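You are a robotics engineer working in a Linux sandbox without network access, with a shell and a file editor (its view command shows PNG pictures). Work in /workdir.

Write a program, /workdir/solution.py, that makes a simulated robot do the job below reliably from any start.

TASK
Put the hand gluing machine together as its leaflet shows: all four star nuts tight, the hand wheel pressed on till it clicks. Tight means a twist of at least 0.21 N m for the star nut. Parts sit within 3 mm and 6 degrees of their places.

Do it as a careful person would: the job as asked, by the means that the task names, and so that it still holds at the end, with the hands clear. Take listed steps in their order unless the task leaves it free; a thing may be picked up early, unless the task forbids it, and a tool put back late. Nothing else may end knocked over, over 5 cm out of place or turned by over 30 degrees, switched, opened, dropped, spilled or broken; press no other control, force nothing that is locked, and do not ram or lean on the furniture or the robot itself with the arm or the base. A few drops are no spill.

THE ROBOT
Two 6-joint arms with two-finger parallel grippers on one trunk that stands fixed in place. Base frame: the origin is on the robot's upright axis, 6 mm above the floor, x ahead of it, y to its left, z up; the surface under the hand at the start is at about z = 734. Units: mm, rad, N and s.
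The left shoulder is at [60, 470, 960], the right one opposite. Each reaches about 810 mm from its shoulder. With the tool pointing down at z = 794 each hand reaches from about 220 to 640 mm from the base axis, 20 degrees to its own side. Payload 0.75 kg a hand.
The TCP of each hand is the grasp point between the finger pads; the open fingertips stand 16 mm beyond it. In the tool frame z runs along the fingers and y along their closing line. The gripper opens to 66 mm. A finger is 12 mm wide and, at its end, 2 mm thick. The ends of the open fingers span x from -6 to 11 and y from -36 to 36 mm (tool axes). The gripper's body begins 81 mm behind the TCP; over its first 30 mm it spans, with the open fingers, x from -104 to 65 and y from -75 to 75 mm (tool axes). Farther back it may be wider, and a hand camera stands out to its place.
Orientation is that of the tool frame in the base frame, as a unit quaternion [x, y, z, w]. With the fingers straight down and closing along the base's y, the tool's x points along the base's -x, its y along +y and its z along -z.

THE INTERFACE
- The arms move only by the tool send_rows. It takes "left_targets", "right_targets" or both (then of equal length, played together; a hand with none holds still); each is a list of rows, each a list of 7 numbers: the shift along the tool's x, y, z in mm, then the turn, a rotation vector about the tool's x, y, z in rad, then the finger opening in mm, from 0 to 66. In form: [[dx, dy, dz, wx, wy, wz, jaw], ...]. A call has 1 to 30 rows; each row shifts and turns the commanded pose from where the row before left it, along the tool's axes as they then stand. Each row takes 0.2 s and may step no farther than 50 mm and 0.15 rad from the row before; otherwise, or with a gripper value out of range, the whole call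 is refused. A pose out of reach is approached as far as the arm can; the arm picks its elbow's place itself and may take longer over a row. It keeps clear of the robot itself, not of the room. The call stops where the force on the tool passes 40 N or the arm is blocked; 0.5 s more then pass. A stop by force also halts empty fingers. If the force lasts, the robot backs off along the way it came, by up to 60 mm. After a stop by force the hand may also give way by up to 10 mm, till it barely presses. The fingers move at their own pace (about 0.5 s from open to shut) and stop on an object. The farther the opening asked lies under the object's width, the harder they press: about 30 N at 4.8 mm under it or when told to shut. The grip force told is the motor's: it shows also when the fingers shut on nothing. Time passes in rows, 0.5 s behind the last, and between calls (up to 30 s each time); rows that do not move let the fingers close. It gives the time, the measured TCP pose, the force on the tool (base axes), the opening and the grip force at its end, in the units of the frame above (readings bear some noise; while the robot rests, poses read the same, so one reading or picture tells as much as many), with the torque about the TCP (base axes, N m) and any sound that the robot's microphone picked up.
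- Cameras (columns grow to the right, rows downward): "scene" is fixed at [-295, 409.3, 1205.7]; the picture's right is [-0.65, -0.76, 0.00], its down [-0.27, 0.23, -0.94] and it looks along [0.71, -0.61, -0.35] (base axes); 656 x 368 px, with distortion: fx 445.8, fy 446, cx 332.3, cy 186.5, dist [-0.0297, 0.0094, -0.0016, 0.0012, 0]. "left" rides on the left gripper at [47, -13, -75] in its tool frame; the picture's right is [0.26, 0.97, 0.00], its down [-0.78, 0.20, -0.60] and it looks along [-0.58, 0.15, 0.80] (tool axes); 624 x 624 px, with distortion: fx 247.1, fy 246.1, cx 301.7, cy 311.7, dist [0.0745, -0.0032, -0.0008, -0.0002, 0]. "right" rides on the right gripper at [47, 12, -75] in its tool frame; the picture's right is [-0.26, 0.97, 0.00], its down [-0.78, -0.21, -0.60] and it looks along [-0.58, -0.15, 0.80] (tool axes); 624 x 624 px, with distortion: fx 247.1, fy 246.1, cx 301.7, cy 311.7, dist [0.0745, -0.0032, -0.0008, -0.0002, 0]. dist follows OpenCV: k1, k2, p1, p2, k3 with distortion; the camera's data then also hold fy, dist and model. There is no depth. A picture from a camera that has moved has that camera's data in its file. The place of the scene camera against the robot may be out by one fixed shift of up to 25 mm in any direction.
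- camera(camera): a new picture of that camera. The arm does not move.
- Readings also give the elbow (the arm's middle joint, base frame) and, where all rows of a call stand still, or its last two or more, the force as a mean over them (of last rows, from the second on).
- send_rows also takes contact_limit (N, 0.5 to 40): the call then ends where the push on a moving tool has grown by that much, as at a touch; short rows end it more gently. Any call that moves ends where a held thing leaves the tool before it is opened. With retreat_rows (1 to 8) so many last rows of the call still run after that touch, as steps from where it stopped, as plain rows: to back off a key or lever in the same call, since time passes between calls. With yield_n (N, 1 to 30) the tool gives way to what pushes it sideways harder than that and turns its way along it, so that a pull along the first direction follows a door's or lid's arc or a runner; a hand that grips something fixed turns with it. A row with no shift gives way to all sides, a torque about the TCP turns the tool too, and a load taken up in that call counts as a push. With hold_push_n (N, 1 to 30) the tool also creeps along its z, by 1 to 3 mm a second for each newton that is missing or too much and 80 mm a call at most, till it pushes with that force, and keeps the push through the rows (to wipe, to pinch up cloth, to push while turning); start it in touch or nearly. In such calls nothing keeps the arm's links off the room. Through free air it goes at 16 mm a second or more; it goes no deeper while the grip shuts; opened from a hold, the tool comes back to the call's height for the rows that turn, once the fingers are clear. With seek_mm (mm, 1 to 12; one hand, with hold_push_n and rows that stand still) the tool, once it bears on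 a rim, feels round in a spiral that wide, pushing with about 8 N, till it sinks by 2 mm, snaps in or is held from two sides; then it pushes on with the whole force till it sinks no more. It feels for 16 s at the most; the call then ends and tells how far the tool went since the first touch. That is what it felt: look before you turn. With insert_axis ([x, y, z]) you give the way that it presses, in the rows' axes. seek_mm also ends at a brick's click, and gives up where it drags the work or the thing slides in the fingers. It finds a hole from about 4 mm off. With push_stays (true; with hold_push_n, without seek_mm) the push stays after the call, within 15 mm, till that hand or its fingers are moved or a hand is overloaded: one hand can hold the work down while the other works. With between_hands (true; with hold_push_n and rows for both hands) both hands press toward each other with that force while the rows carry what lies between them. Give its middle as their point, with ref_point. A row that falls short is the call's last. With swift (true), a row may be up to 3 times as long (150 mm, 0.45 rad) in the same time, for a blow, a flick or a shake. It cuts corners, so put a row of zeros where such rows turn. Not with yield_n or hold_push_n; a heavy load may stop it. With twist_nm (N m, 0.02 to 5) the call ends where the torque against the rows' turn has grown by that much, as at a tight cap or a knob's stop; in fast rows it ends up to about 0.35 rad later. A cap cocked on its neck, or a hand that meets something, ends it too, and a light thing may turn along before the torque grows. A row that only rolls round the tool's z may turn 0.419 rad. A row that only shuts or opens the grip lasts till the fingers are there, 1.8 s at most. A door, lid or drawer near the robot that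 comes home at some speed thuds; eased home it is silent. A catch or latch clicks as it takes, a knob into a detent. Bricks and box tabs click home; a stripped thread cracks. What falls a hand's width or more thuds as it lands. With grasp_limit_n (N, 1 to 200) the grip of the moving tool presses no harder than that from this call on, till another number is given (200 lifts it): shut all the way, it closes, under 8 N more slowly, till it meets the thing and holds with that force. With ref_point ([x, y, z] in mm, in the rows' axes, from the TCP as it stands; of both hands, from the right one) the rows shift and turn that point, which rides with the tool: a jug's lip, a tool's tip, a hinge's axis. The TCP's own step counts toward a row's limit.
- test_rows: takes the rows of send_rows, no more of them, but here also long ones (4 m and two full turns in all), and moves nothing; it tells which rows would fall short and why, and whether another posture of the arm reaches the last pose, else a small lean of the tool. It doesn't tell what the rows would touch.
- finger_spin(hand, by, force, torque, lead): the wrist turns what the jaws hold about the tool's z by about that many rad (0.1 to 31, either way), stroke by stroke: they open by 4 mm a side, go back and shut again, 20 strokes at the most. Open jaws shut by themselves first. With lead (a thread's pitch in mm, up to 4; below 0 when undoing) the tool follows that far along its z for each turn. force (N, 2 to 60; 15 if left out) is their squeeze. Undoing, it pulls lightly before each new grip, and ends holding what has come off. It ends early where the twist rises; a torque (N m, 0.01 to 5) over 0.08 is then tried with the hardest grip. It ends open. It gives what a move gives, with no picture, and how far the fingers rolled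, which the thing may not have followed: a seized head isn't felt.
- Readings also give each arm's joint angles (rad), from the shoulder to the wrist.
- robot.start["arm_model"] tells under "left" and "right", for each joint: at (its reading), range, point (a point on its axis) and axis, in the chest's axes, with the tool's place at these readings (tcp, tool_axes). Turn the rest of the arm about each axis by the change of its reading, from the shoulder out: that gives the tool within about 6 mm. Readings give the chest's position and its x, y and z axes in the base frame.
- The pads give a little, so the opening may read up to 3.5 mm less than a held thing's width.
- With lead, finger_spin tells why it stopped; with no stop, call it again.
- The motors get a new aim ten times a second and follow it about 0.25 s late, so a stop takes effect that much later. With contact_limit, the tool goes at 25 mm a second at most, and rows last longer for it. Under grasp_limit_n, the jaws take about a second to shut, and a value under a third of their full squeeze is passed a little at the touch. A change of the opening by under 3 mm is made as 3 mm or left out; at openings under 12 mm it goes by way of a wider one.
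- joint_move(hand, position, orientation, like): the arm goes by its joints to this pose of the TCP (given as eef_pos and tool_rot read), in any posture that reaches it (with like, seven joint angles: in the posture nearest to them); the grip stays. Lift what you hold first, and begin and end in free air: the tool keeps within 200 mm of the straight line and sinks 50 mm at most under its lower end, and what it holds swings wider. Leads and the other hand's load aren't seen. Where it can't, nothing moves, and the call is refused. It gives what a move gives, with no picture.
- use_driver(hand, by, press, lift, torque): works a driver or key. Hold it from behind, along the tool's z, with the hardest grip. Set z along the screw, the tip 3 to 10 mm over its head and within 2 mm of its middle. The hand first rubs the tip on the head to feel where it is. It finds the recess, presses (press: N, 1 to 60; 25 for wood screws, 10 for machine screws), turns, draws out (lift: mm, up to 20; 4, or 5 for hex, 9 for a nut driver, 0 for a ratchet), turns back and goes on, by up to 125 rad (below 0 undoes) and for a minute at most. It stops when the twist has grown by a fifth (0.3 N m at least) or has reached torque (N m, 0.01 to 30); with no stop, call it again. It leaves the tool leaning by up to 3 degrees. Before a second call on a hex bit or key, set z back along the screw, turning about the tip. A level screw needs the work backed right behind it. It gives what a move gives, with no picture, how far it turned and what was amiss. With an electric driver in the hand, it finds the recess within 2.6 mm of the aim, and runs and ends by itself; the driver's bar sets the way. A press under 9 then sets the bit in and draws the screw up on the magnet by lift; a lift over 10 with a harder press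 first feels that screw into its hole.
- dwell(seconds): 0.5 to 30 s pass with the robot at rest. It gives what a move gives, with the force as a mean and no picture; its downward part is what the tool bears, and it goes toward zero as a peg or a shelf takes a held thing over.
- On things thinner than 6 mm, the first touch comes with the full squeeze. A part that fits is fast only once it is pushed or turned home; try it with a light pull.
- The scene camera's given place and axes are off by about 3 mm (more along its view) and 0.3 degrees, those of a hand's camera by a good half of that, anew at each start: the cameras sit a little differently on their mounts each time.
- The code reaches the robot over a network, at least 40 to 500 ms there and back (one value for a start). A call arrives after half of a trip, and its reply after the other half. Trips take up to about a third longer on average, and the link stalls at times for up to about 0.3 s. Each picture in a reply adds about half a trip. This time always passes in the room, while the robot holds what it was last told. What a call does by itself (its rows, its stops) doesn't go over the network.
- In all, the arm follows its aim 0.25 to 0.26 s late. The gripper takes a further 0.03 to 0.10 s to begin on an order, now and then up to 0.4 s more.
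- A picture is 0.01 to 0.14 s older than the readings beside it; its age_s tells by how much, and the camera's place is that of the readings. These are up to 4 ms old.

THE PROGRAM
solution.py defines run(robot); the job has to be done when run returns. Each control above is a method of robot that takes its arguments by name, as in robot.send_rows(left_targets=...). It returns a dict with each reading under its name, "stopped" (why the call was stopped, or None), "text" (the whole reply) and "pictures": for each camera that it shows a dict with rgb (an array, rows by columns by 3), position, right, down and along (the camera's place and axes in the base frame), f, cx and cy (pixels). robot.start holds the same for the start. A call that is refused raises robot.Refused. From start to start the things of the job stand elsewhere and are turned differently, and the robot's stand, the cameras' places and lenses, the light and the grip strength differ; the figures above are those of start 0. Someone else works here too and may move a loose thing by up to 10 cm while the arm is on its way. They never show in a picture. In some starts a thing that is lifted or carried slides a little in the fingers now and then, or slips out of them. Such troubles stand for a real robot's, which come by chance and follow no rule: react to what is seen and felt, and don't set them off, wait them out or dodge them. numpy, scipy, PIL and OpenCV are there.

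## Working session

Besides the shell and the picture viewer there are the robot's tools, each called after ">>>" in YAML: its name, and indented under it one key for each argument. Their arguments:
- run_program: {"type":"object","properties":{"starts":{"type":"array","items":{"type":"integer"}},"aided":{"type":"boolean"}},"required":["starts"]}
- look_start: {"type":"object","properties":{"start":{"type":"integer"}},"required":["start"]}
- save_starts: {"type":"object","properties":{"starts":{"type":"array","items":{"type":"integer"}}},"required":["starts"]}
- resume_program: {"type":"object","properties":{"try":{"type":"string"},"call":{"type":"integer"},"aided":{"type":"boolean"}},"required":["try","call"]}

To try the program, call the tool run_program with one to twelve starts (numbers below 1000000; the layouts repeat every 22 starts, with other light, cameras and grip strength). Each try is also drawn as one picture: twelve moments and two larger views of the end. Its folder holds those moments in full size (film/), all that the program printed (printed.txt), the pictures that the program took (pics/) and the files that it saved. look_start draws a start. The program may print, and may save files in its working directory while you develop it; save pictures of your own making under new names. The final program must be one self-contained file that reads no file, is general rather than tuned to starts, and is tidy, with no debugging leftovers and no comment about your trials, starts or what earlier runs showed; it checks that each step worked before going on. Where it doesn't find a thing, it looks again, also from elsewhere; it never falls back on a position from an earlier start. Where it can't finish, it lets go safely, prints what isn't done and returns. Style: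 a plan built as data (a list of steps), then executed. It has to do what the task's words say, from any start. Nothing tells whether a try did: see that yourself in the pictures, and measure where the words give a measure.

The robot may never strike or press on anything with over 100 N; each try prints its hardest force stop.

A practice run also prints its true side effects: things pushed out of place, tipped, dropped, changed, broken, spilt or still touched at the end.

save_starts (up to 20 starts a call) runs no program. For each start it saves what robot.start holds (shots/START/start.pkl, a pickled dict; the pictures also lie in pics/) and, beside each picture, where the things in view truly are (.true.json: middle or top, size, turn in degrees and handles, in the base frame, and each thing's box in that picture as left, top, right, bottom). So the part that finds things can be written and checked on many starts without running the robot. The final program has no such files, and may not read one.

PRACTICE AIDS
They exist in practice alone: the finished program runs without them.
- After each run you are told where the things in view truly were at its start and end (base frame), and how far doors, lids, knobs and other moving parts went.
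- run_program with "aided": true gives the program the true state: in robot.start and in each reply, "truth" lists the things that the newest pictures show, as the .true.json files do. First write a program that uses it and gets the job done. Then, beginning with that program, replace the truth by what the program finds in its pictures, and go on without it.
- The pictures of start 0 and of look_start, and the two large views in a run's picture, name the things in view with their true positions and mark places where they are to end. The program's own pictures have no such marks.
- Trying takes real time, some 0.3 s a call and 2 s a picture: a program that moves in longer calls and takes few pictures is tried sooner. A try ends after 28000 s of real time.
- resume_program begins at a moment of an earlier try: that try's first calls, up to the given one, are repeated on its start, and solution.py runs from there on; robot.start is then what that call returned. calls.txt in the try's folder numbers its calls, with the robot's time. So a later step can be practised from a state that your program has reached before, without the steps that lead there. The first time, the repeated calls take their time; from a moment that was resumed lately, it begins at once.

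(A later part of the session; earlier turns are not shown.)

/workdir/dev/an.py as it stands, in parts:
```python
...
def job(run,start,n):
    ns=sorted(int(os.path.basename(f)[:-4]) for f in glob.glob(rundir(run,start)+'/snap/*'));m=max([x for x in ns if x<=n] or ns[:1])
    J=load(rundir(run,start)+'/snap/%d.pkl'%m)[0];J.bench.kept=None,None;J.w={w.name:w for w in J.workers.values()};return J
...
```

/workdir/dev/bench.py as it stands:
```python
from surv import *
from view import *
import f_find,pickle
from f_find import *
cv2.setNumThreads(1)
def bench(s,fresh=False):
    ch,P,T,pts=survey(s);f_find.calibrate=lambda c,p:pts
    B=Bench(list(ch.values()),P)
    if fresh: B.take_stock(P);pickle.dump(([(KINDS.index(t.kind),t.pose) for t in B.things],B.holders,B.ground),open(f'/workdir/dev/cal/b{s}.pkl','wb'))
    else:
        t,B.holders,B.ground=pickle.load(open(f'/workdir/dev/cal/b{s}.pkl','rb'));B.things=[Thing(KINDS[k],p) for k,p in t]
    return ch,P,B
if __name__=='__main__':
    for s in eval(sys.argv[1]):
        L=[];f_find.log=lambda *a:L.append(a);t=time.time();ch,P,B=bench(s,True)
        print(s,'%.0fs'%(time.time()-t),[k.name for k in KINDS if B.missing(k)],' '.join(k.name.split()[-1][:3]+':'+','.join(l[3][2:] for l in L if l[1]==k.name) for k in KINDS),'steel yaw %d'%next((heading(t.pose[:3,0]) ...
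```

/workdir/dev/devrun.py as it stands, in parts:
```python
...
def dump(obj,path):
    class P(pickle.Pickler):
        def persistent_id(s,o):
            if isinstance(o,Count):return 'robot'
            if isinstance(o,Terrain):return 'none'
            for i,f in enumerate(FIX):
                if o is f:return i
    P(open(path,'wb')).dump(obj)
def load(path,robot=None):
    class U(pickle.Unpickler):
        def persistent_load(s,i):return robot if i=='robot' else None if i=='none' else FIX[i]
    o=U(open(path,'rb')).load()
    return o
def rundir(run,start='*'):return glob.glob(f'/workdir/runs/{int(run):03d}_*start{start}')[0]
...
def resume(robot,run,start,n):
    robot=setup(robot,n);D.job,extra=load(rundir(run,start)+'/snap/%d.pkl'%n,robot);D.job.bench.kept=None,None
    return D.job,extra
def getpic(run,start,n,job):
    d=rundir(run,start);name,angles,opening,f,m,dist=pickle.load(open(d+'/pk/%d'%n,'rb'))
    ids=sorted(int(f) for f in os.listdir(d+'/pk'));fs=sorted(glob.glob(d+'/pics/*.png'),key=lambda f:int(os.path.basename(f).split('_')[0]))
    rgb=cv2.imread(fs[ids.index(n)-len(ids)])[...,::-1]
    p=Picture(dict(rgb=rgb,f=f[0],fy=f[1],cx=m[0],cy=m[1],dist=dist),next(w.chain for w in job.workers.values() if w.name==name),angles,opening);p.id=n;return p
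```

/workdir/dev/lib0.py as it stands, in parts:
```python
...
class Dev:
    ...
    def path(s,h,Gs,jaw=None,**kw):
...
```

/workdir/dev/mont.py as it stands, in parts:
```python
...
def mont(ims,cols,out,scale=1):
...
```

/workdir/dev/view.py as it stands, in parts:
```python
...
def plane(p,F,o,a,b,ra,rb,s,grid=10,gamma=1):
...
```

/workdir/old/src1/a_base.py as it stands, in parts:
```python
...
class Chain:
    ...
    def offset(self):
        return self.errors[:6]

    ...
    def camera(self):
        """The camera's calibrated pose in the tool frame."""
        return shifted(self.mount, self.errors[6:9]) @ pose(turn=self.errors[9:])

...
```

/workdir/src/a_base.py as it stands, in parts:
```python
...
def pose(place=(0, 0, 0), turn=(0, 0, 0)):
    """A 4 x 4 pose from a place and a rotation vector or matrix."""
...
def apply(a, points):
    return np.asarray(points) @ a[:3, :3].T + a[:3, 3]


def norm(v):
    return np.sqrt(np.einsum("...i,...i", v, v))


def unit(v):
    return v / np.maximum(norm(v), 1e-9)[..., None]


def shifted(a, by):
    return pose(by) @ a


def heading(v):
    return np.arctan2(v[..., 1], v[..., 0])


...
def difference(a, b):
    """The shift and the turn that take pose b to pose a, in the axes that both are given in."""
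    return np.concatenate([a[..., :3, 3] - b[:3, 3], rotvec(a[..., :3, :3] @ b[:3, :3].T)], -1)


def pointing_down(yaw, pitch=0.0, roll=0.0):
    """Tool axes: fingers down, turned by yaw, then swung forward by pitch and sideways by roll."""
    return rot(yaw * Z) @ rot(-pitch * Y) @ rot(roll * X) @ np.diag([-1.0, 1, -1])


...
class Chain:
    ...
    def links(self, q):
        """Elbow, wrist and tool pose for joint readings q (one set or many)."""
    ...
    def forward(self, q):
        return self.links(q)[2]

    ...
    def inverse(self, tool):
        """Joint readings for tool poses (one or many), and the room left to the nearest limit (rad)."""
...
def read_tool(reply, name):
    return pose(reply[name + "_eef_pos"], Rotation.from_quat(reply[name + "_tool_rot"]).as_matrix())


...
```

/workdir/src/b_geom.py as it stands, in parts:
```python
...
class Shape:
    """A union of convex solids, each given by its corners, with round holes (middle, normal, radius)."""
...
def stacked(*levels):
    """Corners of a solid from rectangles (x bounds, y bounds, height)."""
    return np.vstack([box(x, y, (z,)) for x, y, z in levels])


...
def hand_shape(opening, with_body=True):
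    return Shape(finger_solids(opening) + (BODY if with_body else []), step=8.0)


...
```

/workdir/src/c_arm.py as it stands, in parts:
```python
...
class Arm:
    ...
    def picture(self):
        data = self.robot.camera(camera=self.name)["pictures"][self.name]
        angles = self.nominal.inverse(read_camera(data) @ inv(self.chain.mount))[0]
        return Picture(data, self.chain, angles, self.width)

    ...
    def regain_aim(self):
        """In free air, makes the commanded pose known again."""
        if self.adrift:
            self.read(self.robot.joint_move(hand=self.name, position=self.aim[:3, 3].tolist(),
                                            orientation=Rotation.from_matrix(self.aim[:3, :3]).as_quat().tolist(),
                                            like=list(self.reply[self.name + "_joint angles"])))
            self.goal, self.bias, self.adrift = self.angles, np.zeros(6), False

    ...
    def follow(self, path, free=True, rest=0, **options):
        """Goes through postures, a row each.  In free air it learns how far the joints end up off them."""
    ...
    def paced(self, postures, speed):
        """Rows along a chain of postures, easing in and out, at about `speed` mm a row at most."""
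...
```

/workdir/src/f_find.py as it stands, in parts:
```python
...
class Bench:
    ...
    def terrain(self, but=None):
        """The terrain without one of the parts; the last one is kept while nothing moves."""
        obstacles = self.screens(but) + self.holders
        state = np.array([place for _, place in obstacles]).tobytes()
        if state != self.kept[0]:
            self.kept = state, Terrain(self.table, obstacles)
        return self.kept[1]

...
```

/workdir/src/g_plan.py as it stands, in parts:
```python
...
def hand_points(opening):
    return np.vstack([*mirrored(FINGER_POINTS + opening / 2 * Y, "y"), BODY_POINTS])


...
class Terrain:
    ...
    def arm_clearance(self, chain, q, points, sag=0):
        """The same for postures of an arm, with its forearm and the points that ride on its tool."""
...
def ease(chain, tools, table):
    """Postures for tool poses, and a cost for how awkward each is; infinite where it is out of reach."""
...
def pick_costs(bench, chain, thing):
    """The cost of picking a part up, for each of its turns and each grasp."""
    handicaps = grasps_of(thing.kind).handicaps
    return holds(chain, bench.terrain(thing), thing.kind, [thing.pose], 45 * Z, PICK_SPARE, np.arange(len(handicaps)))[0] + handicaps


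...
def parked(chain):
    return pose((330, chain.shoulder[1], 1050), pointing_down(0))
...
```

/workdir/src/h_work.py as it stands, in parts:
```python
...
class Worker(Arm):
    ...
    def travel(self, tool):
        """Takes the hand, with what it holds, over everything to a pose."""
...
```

View /tmp/a.png

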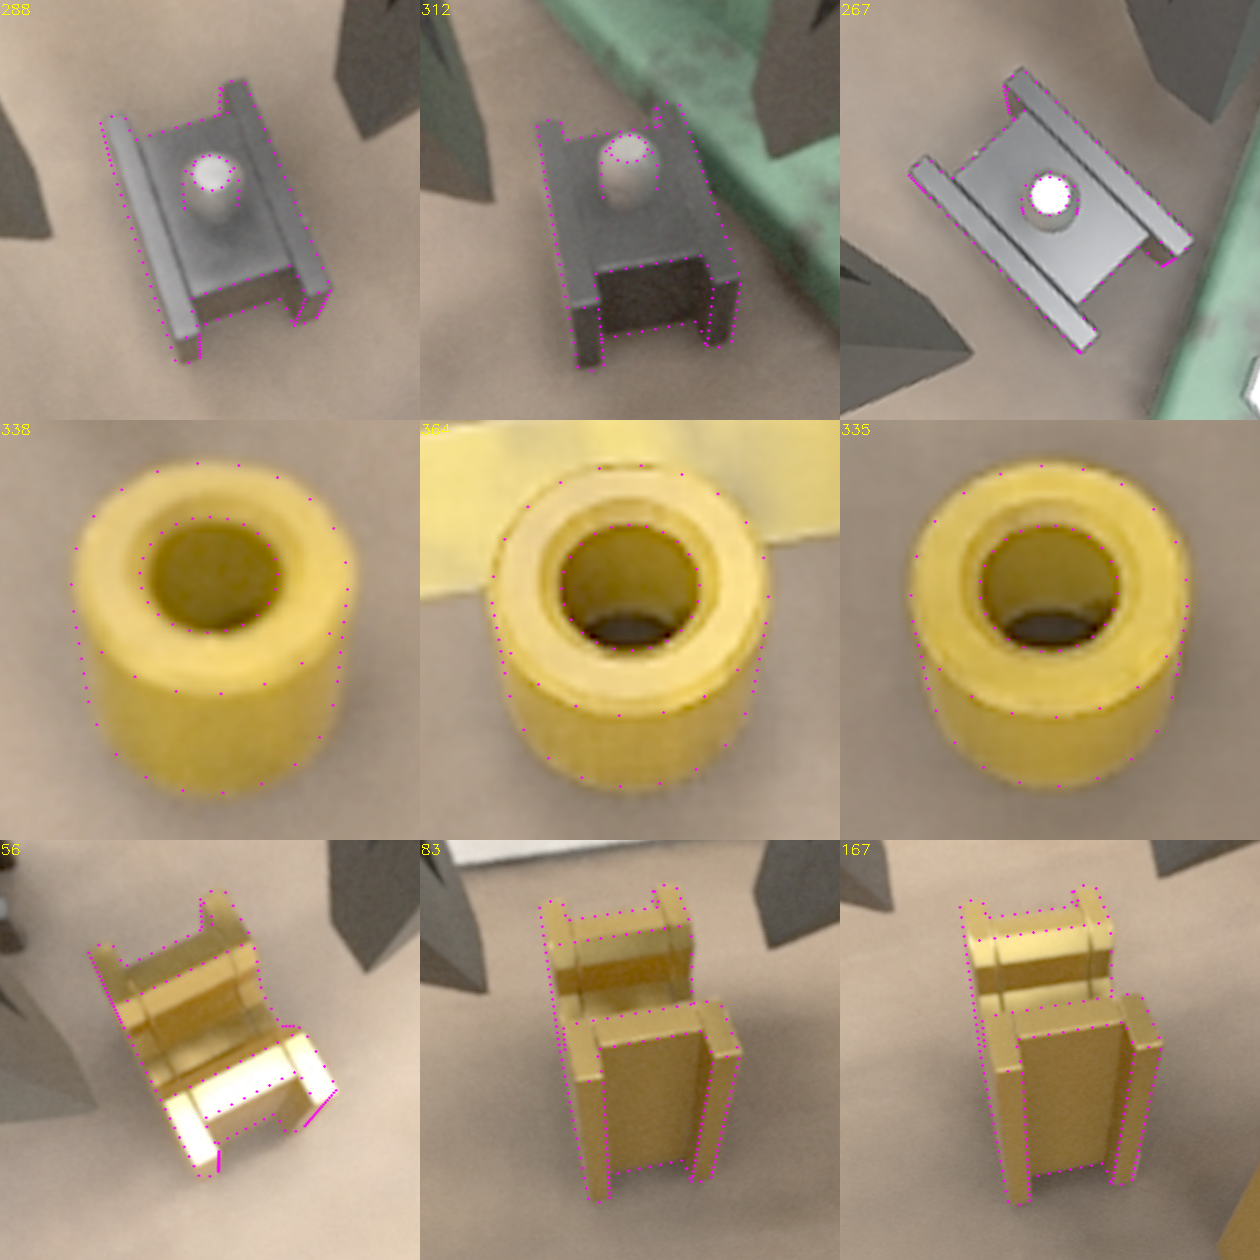

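```bash
cd /workdir/dev; cat > t19.py <<'E'
from bench import *
from g_plan import *
from scipy.spatial.transform import Rotation
A=np.array(list(itertools.product(range(-180,180,6),range(-84,85,6),range(-84,85,4))))
R=rot(A[:,:1]*DEG*Z)@rot(A[:,1:2]*DEG*X)@rot(A[:,2:]*DEG*Y)@np.diag([-1.,1,-1])
for s in eval(sys.argv[1]):
    ch,P,B=bench(s);things=B.things;B.things=[];T=B.terrain()
    for th in things:
        k=th.kind;c=min(pick_costs(B,c,th).min() for c in ch.values())
        if c<9:continue
        print('hard',s,k.name,'%.0f'%c,apply(inv(B.frame),th.middle),"yaw %d"%(heading((inv(B.frame)@th.pose)[:3,0])/DEG),[int(norm((th.middle-c.shoulder)[:2])) for c in ch.values()])
        for pt in {BLOCK:[28*Z,36*Z],PAD:[14*Z,23*Z],BAR:[9*Z,9*Z+35*X,9*Z-35*X],SPRING:[12*Z],NUT:[14*Z],TROUGH:[[28.5,0,30],[-28.5,0,30],[0,68,30],[0,-68,30],[28.5,55,30],[-28.5,55,30],[28.5,-55,30],[-28.5,-55,30]],WHEEL:[0*Z,20*Z]}.get(k,[]):
            RR=th.pose[:3,:3]@R;tools=np.tile(np.eye(4),(len(A),1,1));tools[:,:3,:3]=RR;tools[:,:3,3]=apply(th.pose,pt)-RR@[3.5,0,12]
            for h,c in ch.items():
                q,cost=ease(c,tools,B.table);ok=np.isfinite(cost)
                if not ok.any():continue
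                cl=T.arm_clearance(c,q[ok],hand_points({WHEEL:66 if pt[2]==0 else 26,TROUGH:25,SPRING:28}.get(k,38)));a=A[ok][cl>=2]
                print('    ',np.array(pt),h,'ease',ok.sum(),'clear',len(a),{int(l):sorted({int((v+90)%180-90) for v in a[abs(a[:,1])==l,0]}) for l in np.unique(abs(a[:,1]))[:3]},'tilt',np.unique(abs(a[abs(a[:,1])==abs(a[:,1]).min(initial=99),2])))
E
(OMP_NUM_THREADS=1 python t19.py "range(0,11)" > /tmp/o1 &  OMP_NUM_THREADS=1 python t19.py "range(11,22)" > /tmp/o2; wait); cat /tmp/o1 /tmp/o2 | cut -c1-330
```

```text
hard 1 rubber spring inf [93.3 91.   8. ] yaw -7 [680, 748]
     [ 0.  0. 12.] left ease 515 clear 0 {} tilt []
hard 3 pressure pad 10 [132.3 157.   13.9] yaw 178 [731, 702]
     [ 0.  0. 14.] left ease 60 clear 60 {0: [-48, -42, -36, -30, -24, -18, -12], 6: [-48, -42, -36, -30, -24, -18, -12], 12: [-54, -48, -42, -36, -30, -24, -18, -12, -6]} tilt [48 52 56]
     [ 0.  0. 14.] right ease 453 clear 13 {0: [66, 72], 6: [60, 66, 72, 78], 12: [54, 84]} tilt [36 40 44]
     [ 0.  0. 23.] left ease 855 clear 775 {0: [-48, -42, -36, -30, -24, -18, -12], 6: [-54, -48, -42, -36, -30, -24, -18, -12, -6], 12: [-60, -54, -48, -42, -36, -30, -24, -18, -12, -6]} tilt [44 48 52 56 60]
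     [ 0.  0. 23.] right ease 2598 clear 115 {0: [66, 72], 6: [60, 66, 72, 78], 12: [42, 48, 54, 60, 66, 78, 84]} tilt [36 40 44]
hard 4 rubber spring inf [ 77.3 134.    8.1] yaw 49 [768, 627]
     [ 0.  0. 12.] right ease 1888 clear 0 {} tilt []
hard 4 bearing block inf [138.6 179.5  20.4] yaw 1 [793, 702]
     [ 0.  0. 28.] right ease 2881 clear 273 {0: [60, 66, 72, 78], 6: [54, 60, 66, 72, 78, 84], 12: [-90, 48, 54, 60, 66, 72, 78, 84]} tilt [36 40 44 48 52 56]
     [ 0.  0. 36.] right ease 3491 clear 515 {0: [36, 42, 48, 54, 60, 66, 72, 78], 6: [24, 30, 36, 42, 48, 54, 60, 66, 72, 78, 84], 12: [-90, 0, 12, 18, 24, 30, 36, 48, 54, 60, 66, 72, 78, 84]} tilt [32 36 40 44 48 52 56 60]
hard 6 pressure pad inf [109.3   8.7  13.3] yaw 160 [779, 630]
     [ 0.  0. 14.] right ease 2618 clear 21 {6: [12, 24, 78, 84], 12: [18, 24, 72, 78], 18: [-6, 6, 12, 18, 24, 30, 66, 72]} tilt [ 8 16 20]
     [ 0.  0. 23.] right ease 6850 clear 269 {0: [24, 30], 6: [12, 18, 24, 30, 36, 72, 78, 84], 12: [6, 12, 18, 24, 30, 36, 60, 66, 72, 78]} tilt [12]
hard 13 pressure pad inf [121.6 -16.   13.6] yaw 36 [789, 683]
     [ 0.  0. 14.] right ease 764 clear 0 {} tilt []
     [ 0.  0. 23.] right ease 3487 clear 2 {36: [-66], 42: [-78]} tilt [0]
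hard 13 star nut 21 [111.3  84.6   8.6] yaw 88 [705, 724]
     [ 0.  0. 14.] left ease 362 clear 35 {0: [12, 18, 24, 30], 6: [12, 18, 24, 30], 12: [24, 30, 36]} tilt [40 44 48 52]
     [ 0.  0. 14.] right ease 86 clear 0 {} tilt []
hard 15 bearing block inf [164.6 221.9  20.3] yaw 9 [765, 737]
     [ 0.  0. 28.] right ease 640 clear 0 {} tilt []
     [ 0.  0. 36.] right ease 1085 clear 0 {} tilt []
hard 15 pressure pad inf [110.5  64.9  13.7] yaw 87 [840, 607]
     [ 0.  0. 14.] right ease 3684 clear 132 {0: [-72, -66, -60, -54, -48, -42, 18, 48], 6: [-84, -78, -72, -66, -60, -54, -48, -42, -18, -12, 6, 78, 84], 12: [-90, -84, -78, -72, -66, -60, -54, -48, -42, -36, -30, -24, 66, 72, 78, 84]} tilt [ 4  8 12 16 20 24 28]
     [ 0.  0. 23.] right ease 8274 clear 394 {0: [-72, -66, -60, -54, -48, -42, 12, 18, 48], 6: [-84, -78, -72, -66, -60, -54, -48, -42, -18, -12, 6, 24, 30, 36, 42, 48, 72, 78, 84], 12: [-90, -84, -78, -72, -66, -60, -54, -48, -42, -36, -30, -24, -18, -12, 0, 54, 60, 66, 72, 78, 84]} tilt [ 4  8 12 16 20 24 28 32 36]
hard 16 trough inf [153.9  42.7  15.6] yaw 11 [854, 641]
     [28.5  0.  30. ] right ease 5080 clear 1345 {0: [-30, -24, -18, -12, -6, 0, 6, 12, 18, 24, 30, 36, 42, 48, 54], 6: [-42, -36, -30, -24, -18, -12, -6, 0, 6, 12, 18, 24, 30, 36, 42, 48, 54, 60, 66], 12: [-54, -48, -42, -36, -30, -24, -18, -12, -6, 0, 6, 12, 18, 24, 30, 36, 42, 48, 54, 60, 66, 72]} tilt [20 24 28 32 36 40 44]
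     [-28.5   0.   30. ] right ease 8526 clear 1383 {0: [-66, -60, -54, -48, -42, -36, -30, -24, -18, -12, -6, 0, 6, 12, 18, 24, 30, 36, 42, 48, 54, 60, 66, 72, 78, 84], 6: [-90, -84, -78, -72, -66, -60, -54, -48, -42, -36, -30, -24, -18, -12, -6, 0, 6, 12, 18, 24, 30, 36, 42, 48, 54, 60, 66, 72, 78, 84], 12: [-90, -84, -78, -72
     [ 0 68 30] right ease 5961 clear 613 {0: [-36, -30, -24, -18, -12, -6, 0, 6, 12, 18, 24, 30, 36, 42, 48, 54, 60, 66], 6: [-42, -36, -30, -24, -18, -12, -6, 0, 6, 12, 18, 24, 30, 36, 42, 48, 54, 60, 66, 72, 78], 12: [-90, -54, -48, -42, -36, -30, -24, -18, -12, -6, 0, 6, 12, 18, 24, 30, 36, 42, 48, 54, 60, 78, 84]} tilt [16 
     [  0 -68  30] right ease 7280 clear 3064 {0: [-60, -54, -48, -42, -36, -30, -24, -18, -12, -6, 0, 6, 12, 18, 24, 30, 36, 42, 48, 54, 60, 66], 6: [-72, -66, -60, -54, -48, -42, -36, -30, -24, -18, -12, -6, 0, 6, 12, 18, 24, 30, 36, 42, 48, 54, 60, 66, 72, 78], 12: [-90, -84, -78, -72, -66, -60, -54, -48, -42, -36, -30, -24, 
     [28.5 55.  30. ] right ease 4458 clear 967 {0: [-18, -12, -6, 0, 6, 12, 18, 24, 30, 36, 42, 48, 54], 6: [-30, -24, -18, -12, -6, 0, 6, 12, 18, 24, 30, 36, 42, 48, 54, 60], 12: [-42, -36, -30, -24, -18, -12, -6, 0, 6, 12, 18, 24, 30, 36, 42, 48, 54, 60, 66, 72]} tilt [24 28 32 36 40 44 48 52]
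     [-28.5  55.   30. ] right ease 7876 clear 407 {0: [24, 30, 36, 42, 66, 72, 78, 84], 6: [-90, -84, -60, -54, -48, -42, 18, 24, 30, 36, 42, 48, 66, 72, 78, 84], 12: [-90, -84, -78, -72, -66, -60, -54, -30, -12, 12, 18, 24, 30, 36, 42, 54, 60, 66, 78, 84]} tilt [ 8 12 16 24 28 32 36 40]
     [ 28.5 -55.   30. ] right ease 5469 clear 2523 {0: [-42, -36, -30, -24, -18, -12, -6, 0, 6, 12, 18, 24, 30, 36, 42, 48, 54], 6: [-54, -48, -42, -36, -30, -24, -18, -12, -6, 0, 6, 12, 18, 24, 30, 36, 42, 48, 54, 60], 12: [-60, -54, -48, -42, -36, -30, -24, -18, -12, -6, 0, 6, 12, 18, 24, 30, 36, 42, 48, 54, 60, 66, 72]} tilt
     [-28.5 -55.   30. ] right ease 8959 clear 2779 {0: [-72, -66, -60, -54, -48, -42, -36, -30, -24, -18, -12, -6, 0, 6, 12, 18, 24, 30, 36, 42, 48, 54, 60, 66, 72, 78, 84], 6: [-90, -84, -78, -72, -66, -60, -54, -48, -42, -36, -30, -24, -18, -12, -6, 0, 6, 12, 18, 24, 30, 36, 42, 48, 54, 60, 66, 72, 78, 84], 12: [-90, -84, -78
hard 16 bridge bar 10 [170.4 328.3   4.2] yaw 33 [652, 801]
     [0. 0. 9.] left ease 183 clear 183 {0: [-90, -84, -78, -72, -66, -60, -54, -48, -42, -36, -30, -24, 54, 60, 66, 72, 78, 84]} tilt [16 20 24 28 32 36 40 44]
     [35.  0.  9.] left ease 155 clear 155 {0: [-90, -84, -78, -72, -66, -60, -54, -48, -42, -36, -30, -24, 66, 72, 78, 84]} tilt [20 24 28 32 36 40 44]
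     [-35.   0.   9.] left ease 220 clear 220 {0: [-90, -84, -78, -72, -66, -60, -54, -48, -42, -36, -30, -24, 48, 54, 60, 66, 72, 78, 84]} tilt [16 20 24 28 32 36 40 44]
hard 17 bridge bar 10 [125.9 337.    3.9] yaw 83 [660, 759]
     [0. 0. 9.] left ease 119 clear 119 {0: [-90, -84, -78, -72, -66, 24, 30, 36, 42, 48, 54, 60, 66, 72, 78, 84]} tilt [20 24 28 32 36 40]
     [35.  0.  9.] left ease 162 clear 162 {0: [-90, -84, -78, -72, -66, -60, -54, 18, 24, 30, 36, 42, 48, 54, 60, 66, 72, 78, 84]} tilt [16 20 24 28 32 36 40]
     [-35.   0.   9.] left ease 78 clear 78 {0: [-90, -84, -78, -72, 24, 30, 36, 42, 48, 54, 60, 66, 72, 78, 84]} tilt [24 28 32 36 40]
hard 18 hand wheel inf [   0.  -129.1   34.1] yaw -2 [912, 206]
     [0. 0. 0.] right ease 23008 clear 341 {0: [-72, -66, -60, -54, -48, -42, -36, -30, 66, 72], 6: [-90, -84, -78, -72, -66, -60, -54, -48, -42, -36, -30, 60, 66, 72, 78, 84], 12: [-90, -84, -78, -72, -66, -60, -54, -48, -42, -36, -30, -24, 60, 66, 72, 78, 84]} tilt [12 16 20 24 28 32 36 40 44 48 52]
     [ 0.  0. 20.] right ease 33333 clear 6036 {0: [-90, -84, -78, -72, -66, -60, -54, -48, -42, -36, -30, -24, -18, -12, -6, 24, 30, 36, 42, 48, 54, 60, 66, 72, 78, 84], 6: [-90, -84, -78, -72, -66, -60, -54, -48, -42, -36, -30, -24, -18, -12, -6, 0, 6, 18, 24, 30, 36, 42, 48, 54, 60, 66, 72, 78, 84], 12: [-90, -84, -78, -72, -
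hard 21 bridge bar inf [192.6 176.6   5.5] yaw 84 [848, 701]
     [0. 0. 9.] right ease 107 clear 16 {0: [-90, -84, -30, 84], 6: [-84, -66, 84]} tilt [36 40 44 48 52]
     [35.  0.  9.] right ease 40 clear 9 {0: [-84, -78, -72], 6: [-66]} tilt [44 48 52]
     [-35.   0.   9.] right ease 190 clear 37 {0: [-90, -42, -36, -30, -24, 78, 84], 6: [-84, -24, 72, 78, 84]} tilt [32 36 40 44 48 52]
```

```bash
cd /workdir; cat > solution.py <<'E'
import sys; sys.path[:0]=['/workdir/dev']
from devrun import *
def run(robot):
    J,_=resume(robot,17,2,528);L,R=J.workers.values()
    def go(w,q):w.follow(w.paced(np.linspace(w.goal,q,12),38),rest=2)
    R.travel(parked(R.chain))
    log('before',R.angles*1e3);R.adrift=True;b=R.bias.copy();R.regain_aim();log('after',R.angles*1e3,R.heard,R.reply['t']);R.bias=b
    R.adrift=True;R.aim=shifted(R.aim,[5,0,10]);R.regain_aim();log('after2',R.angles*1e3,R.heard,R.reply['t'],difference(read_tool(R.reply,'right'),R.aim));R.bias=b
    R.opening=30
    q=R.chain.inverse(pose((430,-140,1000),pointing_down(40*DEG,35*DEG)))[0];go(R,q);L.opening=66
    rng=np.random.default_rng(1)
    def view(point,eye):
        best=None
        for a in np.arange(0,6.28,.1):
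            d=unit(point-eye);Rm=Rotation.align_vectors([d],[unit(np.array([-.25,.1,.95]))])[0].as_matrix();Rm=rot(a*d)@Rm
            T=pose(eye-Rm@L.chain.camera[:3,3],Rm);ql,c=ease(L.chain,T[None],738);c=c[0]+.5*norm(ql[0]-L.goal)
            if best is None or c<best[0]:best=c,ql[0]
        log('view',best[0])
        if np.isfinite(best[0]):go(L,best[1]);return True
    out=[]
    def shot():p=L.picture();out.append((p.id,R.angles,R.width))
    c=apply(R.tool,-100*Z);side=unit(np.cross(Z,c-R.chain.shoulder))
    if view(c,c+270*side):
        for a in np.arange(-2.88,2.9,.262*2):
            go(R,np.r_[q[:5],a+.262]if a<2.7 else np.r_[q[:5],0]);shot()
    w=apply(R.tool,-200*Z)
    for e in([0,0,0],[0,0,130],[0,0,-130],[150,40,-100]):
        if view(w,w+250*side+e):shot()
    pickle.dump(out,open('out.pkl','wb'))
E
```

```text
(no output)
```

>>> resume_program:
  try: "017_start2"
  call: 528
  aided: true

```text
start 2: the program ran to its end; ended at 877 s after 33 calls; force stops 0; side effects: none; picture: runs/020_start2/film.png
truly, at the start (base frame, mm): small glue trough middle [271.0, -253.0, 756.0], turned -100.0 degrees; steel glue roller middle [486.0, -395.0, 765.0], turned 94.0 degrees; rubber top roller middle [478.0, -467.0, 765.0], turned 94.0 degrees; bearing block middle [437.0, -115.0, 758.0], turned -88.0 degrees; bearing block middle [574.0, -135.0, 758.0], turned -112.0 degrees; pressure pad middle [358.0, 95.0, 752.0], turned 119.0 degrees; rubber spring middle [485.0, -86.0, 746.0], turned 158.0 degrees; bridge bar middle [541.0, 2.0, 743.0], turned 117.0 degrees; bearing block middle [557.0, -83.0, 758.0], turned -81.0 degrees; bearing block middle [444.0, -5.0, 758.0], turned -75.0 degrees; pressure pad middle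 [373.0, -118.0, 752.0], turned 156.0 degrees; rubber spring middle [578.0, -313.0, 746.0], turned -14.0 degrees; bridge bar middle [548.0, 123.0, 743.0], turned 134.0 degrees; feed plate middle [303.0, -3.0, 759.0], turned -1.0 degrees; stripper comb middle [505.0, -591.0, 759.0], turned -6.0 degrees; star nut middle [523.0, -277.0, 747.0], turned 55.0 degrees
truly, at the end (base frame, mm): small glue trough middle [428.0, -254.0, 768.0], turned 90.0 degrees; steel glue roller middle [428.0, -266.0, 797.0], turned -179.0 degrees; rubber top roller middle [428.0, -253.0, 838.0], turned 1.0 degrees; bearing block middle [429.0, -337.0, 825.0], turned 90.0 degrees; bearing block middle [427.0, -169.0, 825.0], turned 91.0 degrees; pressure pad middle [428.0, -337.0, 859.0], turned -89.0 degrees; rubber spring middle [428.0, -336.0, 871.0], turned -131.0 degrees; bridge bar middle [428.0, -169.0, 885.0], turned 90.0 degrees; bearing block middle [429.0, -337.0, 784.0], turned 91.0 degrees; bearing block middle [427.0, -169.0, 784.0], turned 91.0 degrees; pressure pad middle [427.0, -169.0, 859.0], turned 91.0 degrees; rubber spring middle [426.0, -169.0, 871.0], turned -72.0 degrees; bridge bar middle [430.0, -336.0, 885.0], turned -89.0 degrees; feed plate middle [379.0, -253.0, 820.0], turned -90.0 degrees; stripper comb middle [477.0, -252.0, 820.0], turned 91.0 degrees; star nut middle [296.0, -72.0, 747.0], turned 155.0 degrees
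```

```bash
cd /workdir/dev; cut -c1-250 ../runs/020_start2/log.txt | head -50
```

```text
 529       > 10 [ 0.4 -0.1 -1.4  6.1  0.1  8.1] F [ 0.7 -0.3 -3.9] w 12.7 
 529 before [ -20.3 -291.2 1917.7   28.7 1533.1  -52.8]
 530 after [ -14.3 -291.3 1917.2   17.1 1532.9  -47. ]  826.1
 531 after2 [ -14.8 -291.4 1876.1   17.2 1557.4  -47. ]  827.0 [-1.9 -0.2 -6.6  0.   0.  -0. ]
 532       > 12 [ -0.3  -4.   -4.  -20.4   6.2  -1.7] F [-3.8 -4.9 -0.7] w 29.7 
 532 view 3.630170741593143
 533       > 21 [ 1.2 -2.3  6.1 10.8 -5.8 -5.1] F [-1.6  5.4 -0.3] w 66.0 
 534       > 22 [ 1.   3.9  2.3  8.3 -5.1 -0. ] F [ 1.9  2.5 -1.6] w 29.7 
 536       > 6 [-0.1 -0.2 -3.  -6.   2.2  3.9] F [5.8 3.8 0.9] w 29.7 
 538       > 6 [ 0.2 -0.2 -0.7 -6.9  3.4  2.9] F [-0.1  0.3 -3.1] w 29.7 
 540       > 6 [ 0.5 -0.2 -0.5 -0.9 -0.1 -0.3] F [5.3 5.3 0.5] w 29.7 
 542       > 6 [-0.   0.3 -0.   3.1  2.  -4.4] F [ 4.1  5.  -0.9] w 29.7 
 544       > 6 [-0.6 -0.5 -0.1 -0.8  0.   0.3] F [ 3.9  3.6 -1.3] w 29.7 
 546       > 6 [-0.  -0.3  0.7 -1.9 -5.1  9.8] F [-2.7 -2.8 -0.3] w 29.7 
 548       > 6 [-0.3  0.5  1.4  5.5  0.9 -7.2] F [-4.5 -4.4 -1.6] w 29.7 
 550       > 6 [-0.6  0.6  0.1  1.4  1.5  3.8] F [-2.3 -1.8 -0.8] w 29.7 
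 552       > 6 [ 1.5 -0.3  0.5 -2.3 -7.7 -2.3] F [-0.3 -1.5 -0.8] w 29.7 
 554       > 6 [ 0.1 -0.1 -0.7  2.6  1.6 -8.2] F [3.  1.4 1.5] w 29.7 
 556       > 22 [-0.   0.5  0.6  2.4  2.5 -3.7] F [ 1.7  0.5 -1.7] w 29.7 
 557 view 2.4724109599376756
 558       > 6 [-3.2  1.2  0.6 -0.7  0.4 -2.5] F [-0.6  6.2 -2. ] w 66.0 
 559 view 2.062543813167818
 560       > 11 [-1.   2.2  0.4  5.2 -1.8  1.8] F [-3.   7.9 -6.8] w 66.0 
 561 view inf
 561 view inf
```

```bash
cd /workdir/dev; cat > t20.py <<'E'
from an import *
J=job(17,2,528);R=J.w['right'].chain;out=pickle.load(open(rundir(20,2)+'/out.pkl','rb'));ims=[]
for n,q,w in out:
    p=getpic(20,2,n,J);T=R.forward(q);e=apply(inv(T),p.eye);print(n,e,heading(e)/DEG)
    a=unit(np.cross(Z,e));s=.5;im=plane(p,T,[0,0,0],a,-Z,(-120,120),(-25,285),s,20,.55)
    sh=hand_shape(round(w));pt=Shape(sh.solids,step=2).edges[:,0];d=unit(e*[1,1,0]);W=e+(pt-e)*((e@d)/((e-pt)@d))[:,None]
    for x,y in zip((W@a+120)/s,(285+W[:,2])/s):cv2.circle(im,(int(x),int(y)),1,(255,0,255),-1)
    cv2.putText(im,'%d az %d'%(n,heading(e)/DEG),(200,600),0,.6,(0,255,255));ims.append(im)
mont(ims[:12],4,'/tmp/a.png')
E
rm -f /tmp/a.png; OMP_NUM_THREADS=1 python t20.py
```

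```text
535 [-134.4 -226.4 -107. ] -120.69965077123659
537 [-228.3 -135.1 -110.2] -149.39530890076355
539 [-265.5   -0.8 -108.6] -179.8322827896231
541 [-230.1  132.8 -108.5] 150.00309586045543
543 [-131.   230.5 -107.7] 119.61704731760369
545 [  -0.5  265.3 -107.5] 90.11501351625076
547 [ 130.7  231.4 -106.7] 60.54147654884239
549 [ 230.9  129.5 -106.7] 29.280236061993904
551 [ 264.9   -0.1 -106.6] -0.017913153302181205
553 [ 229.8 -133.5 -109.7] -30.14393930628784
555 [ 130.4 -230.9 -108.9] -60.54057337768279
557 [   1.6  265.  -107.3] 89.64508645232975
559 [   3.   252.8 -204.8] 89.32484774505818
561 [ -72.8  250.9 -310.8] 106.17707607273607
```

View /tmp/a.png

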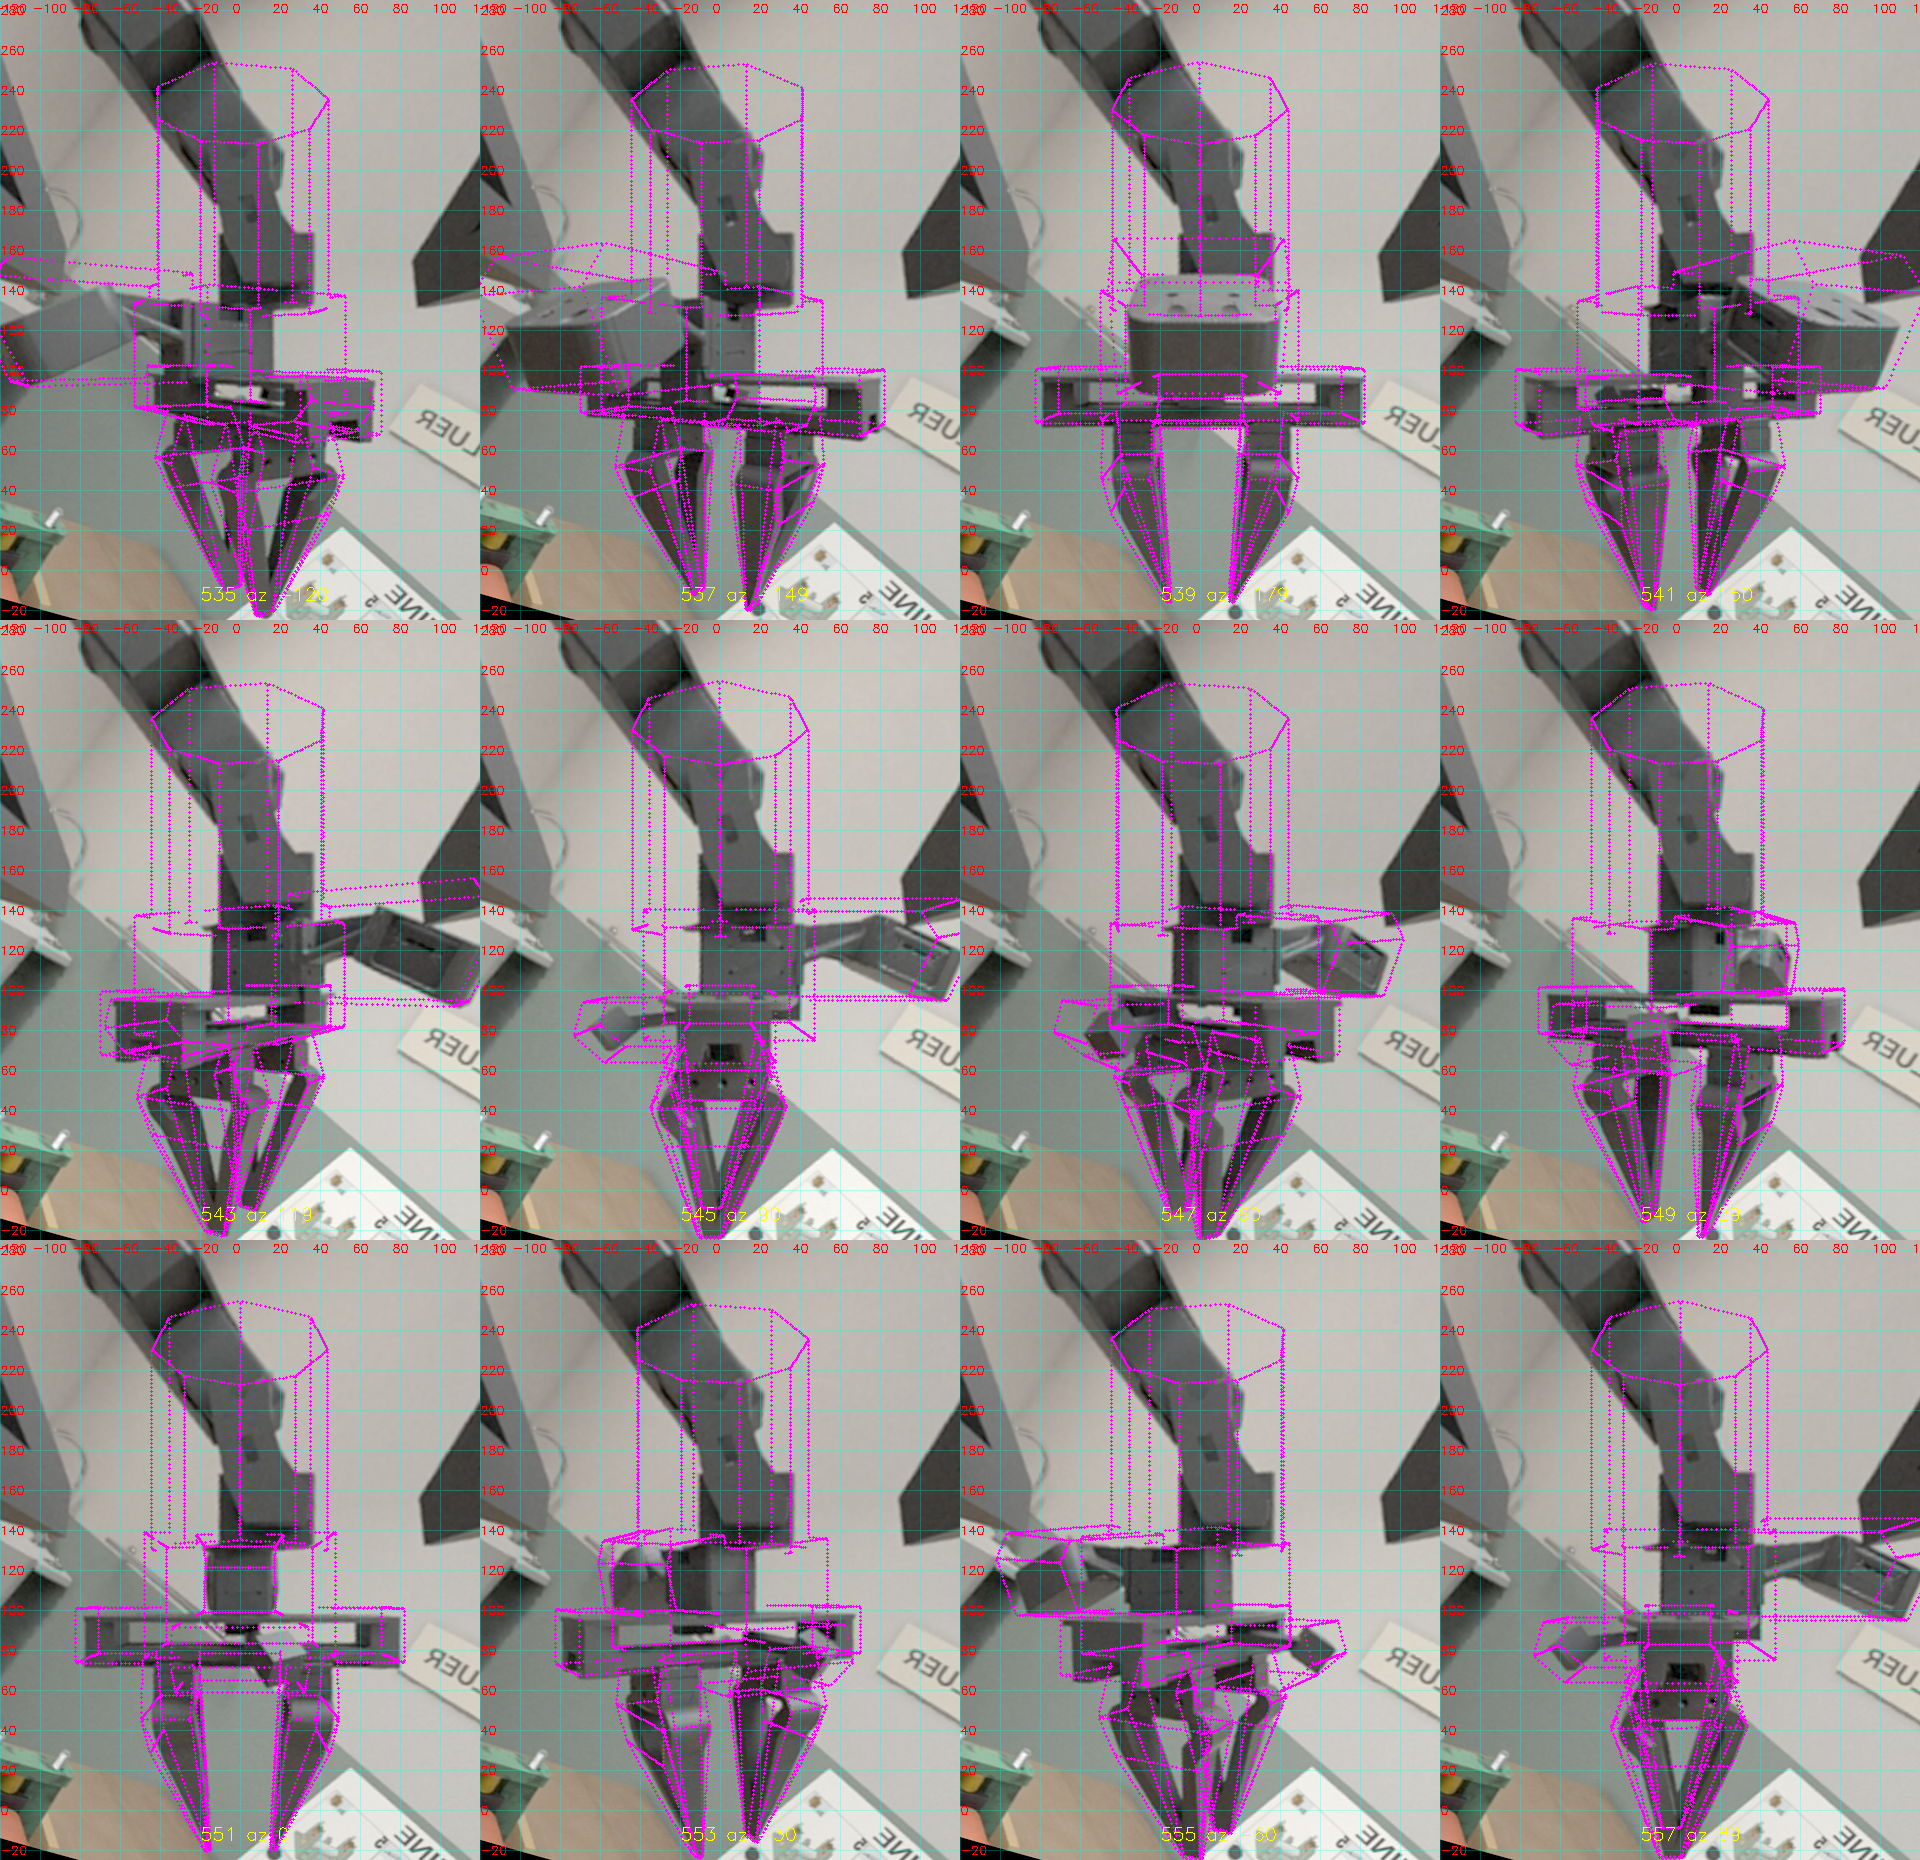

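```bash
cd /workdir/dev; cat > t20.py <<'E'
from an import *
J=job(17,2,528);R=J.w['right'].chain;out=pickle.load(open(rundir(20,2)+'/out.pkl','rb'));ims=[]
B2=[np.vstack([box(14,75,(-97,-76)),box((-36,20),36,(-97,-85))]),box((-37,13),16,(-133,-96)),stacked(((-104,-92),22,-96),((-116,-37),22,-117),((-78,-37),22,-137)),stacked(((47,),(-3,26),-69),((47,65),(-3,26),-78),((20,55),(-3,26),-92))]
WR=[box((-36,13),26,(-168,-135)),box(17,28,(-214,-168))]
for n,q,w in [out[i] for i in(2,4,5,7,8,9,12,13)]:
    p=getpic(20,2,n,J);el,wr,T=R.links(q);e=apply(inv(T),p.eye)
    a=unit(np.cross(Z,e));s,lo=(.4,40) if n<558 else (.6,100);im=plane(p,T,[0,0,0],a,-Z,(-300*s,300*s),(lo,lo+480*s),s,20,.5)
    Tw=inv(T)@R.forward(np.r_[q[:5],-R.offset[5]]);Tf=inv(T)@R.forward(np.r_[q[:4],-R.offset[4:]])
    pt=np.vstack([Shape(B2,step=2).edges[:,0],apply(Tw,Shape(WR,step=2).edges[:,0]),apply(Tf,Shape([box(20,30,(-400,-200))],step=3).edges[:,0])]);d=unit(e*[1,1,0]);W=e+(pt-e)*((e@d)/((e-pt)@d))[:,None]
    for x,y in zip((W@a)/s+300,(lo+480*s+W[:,2])/s):cv2.circle(im,(int(x),int(y)),0,(255,0,255),-1)
    cv2.putText(im,'%d az %d'%(n,heading(e)/DEG),(400,60),0,.6,(0,255,255));ims.append(im[:480,:600])
mont(ims[:12],3,'/tmp/a.png')
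E
rm -f /tmp/a.png; OMP_NUM_THREADS=1 python t20.py
```

```text
(no output)
```

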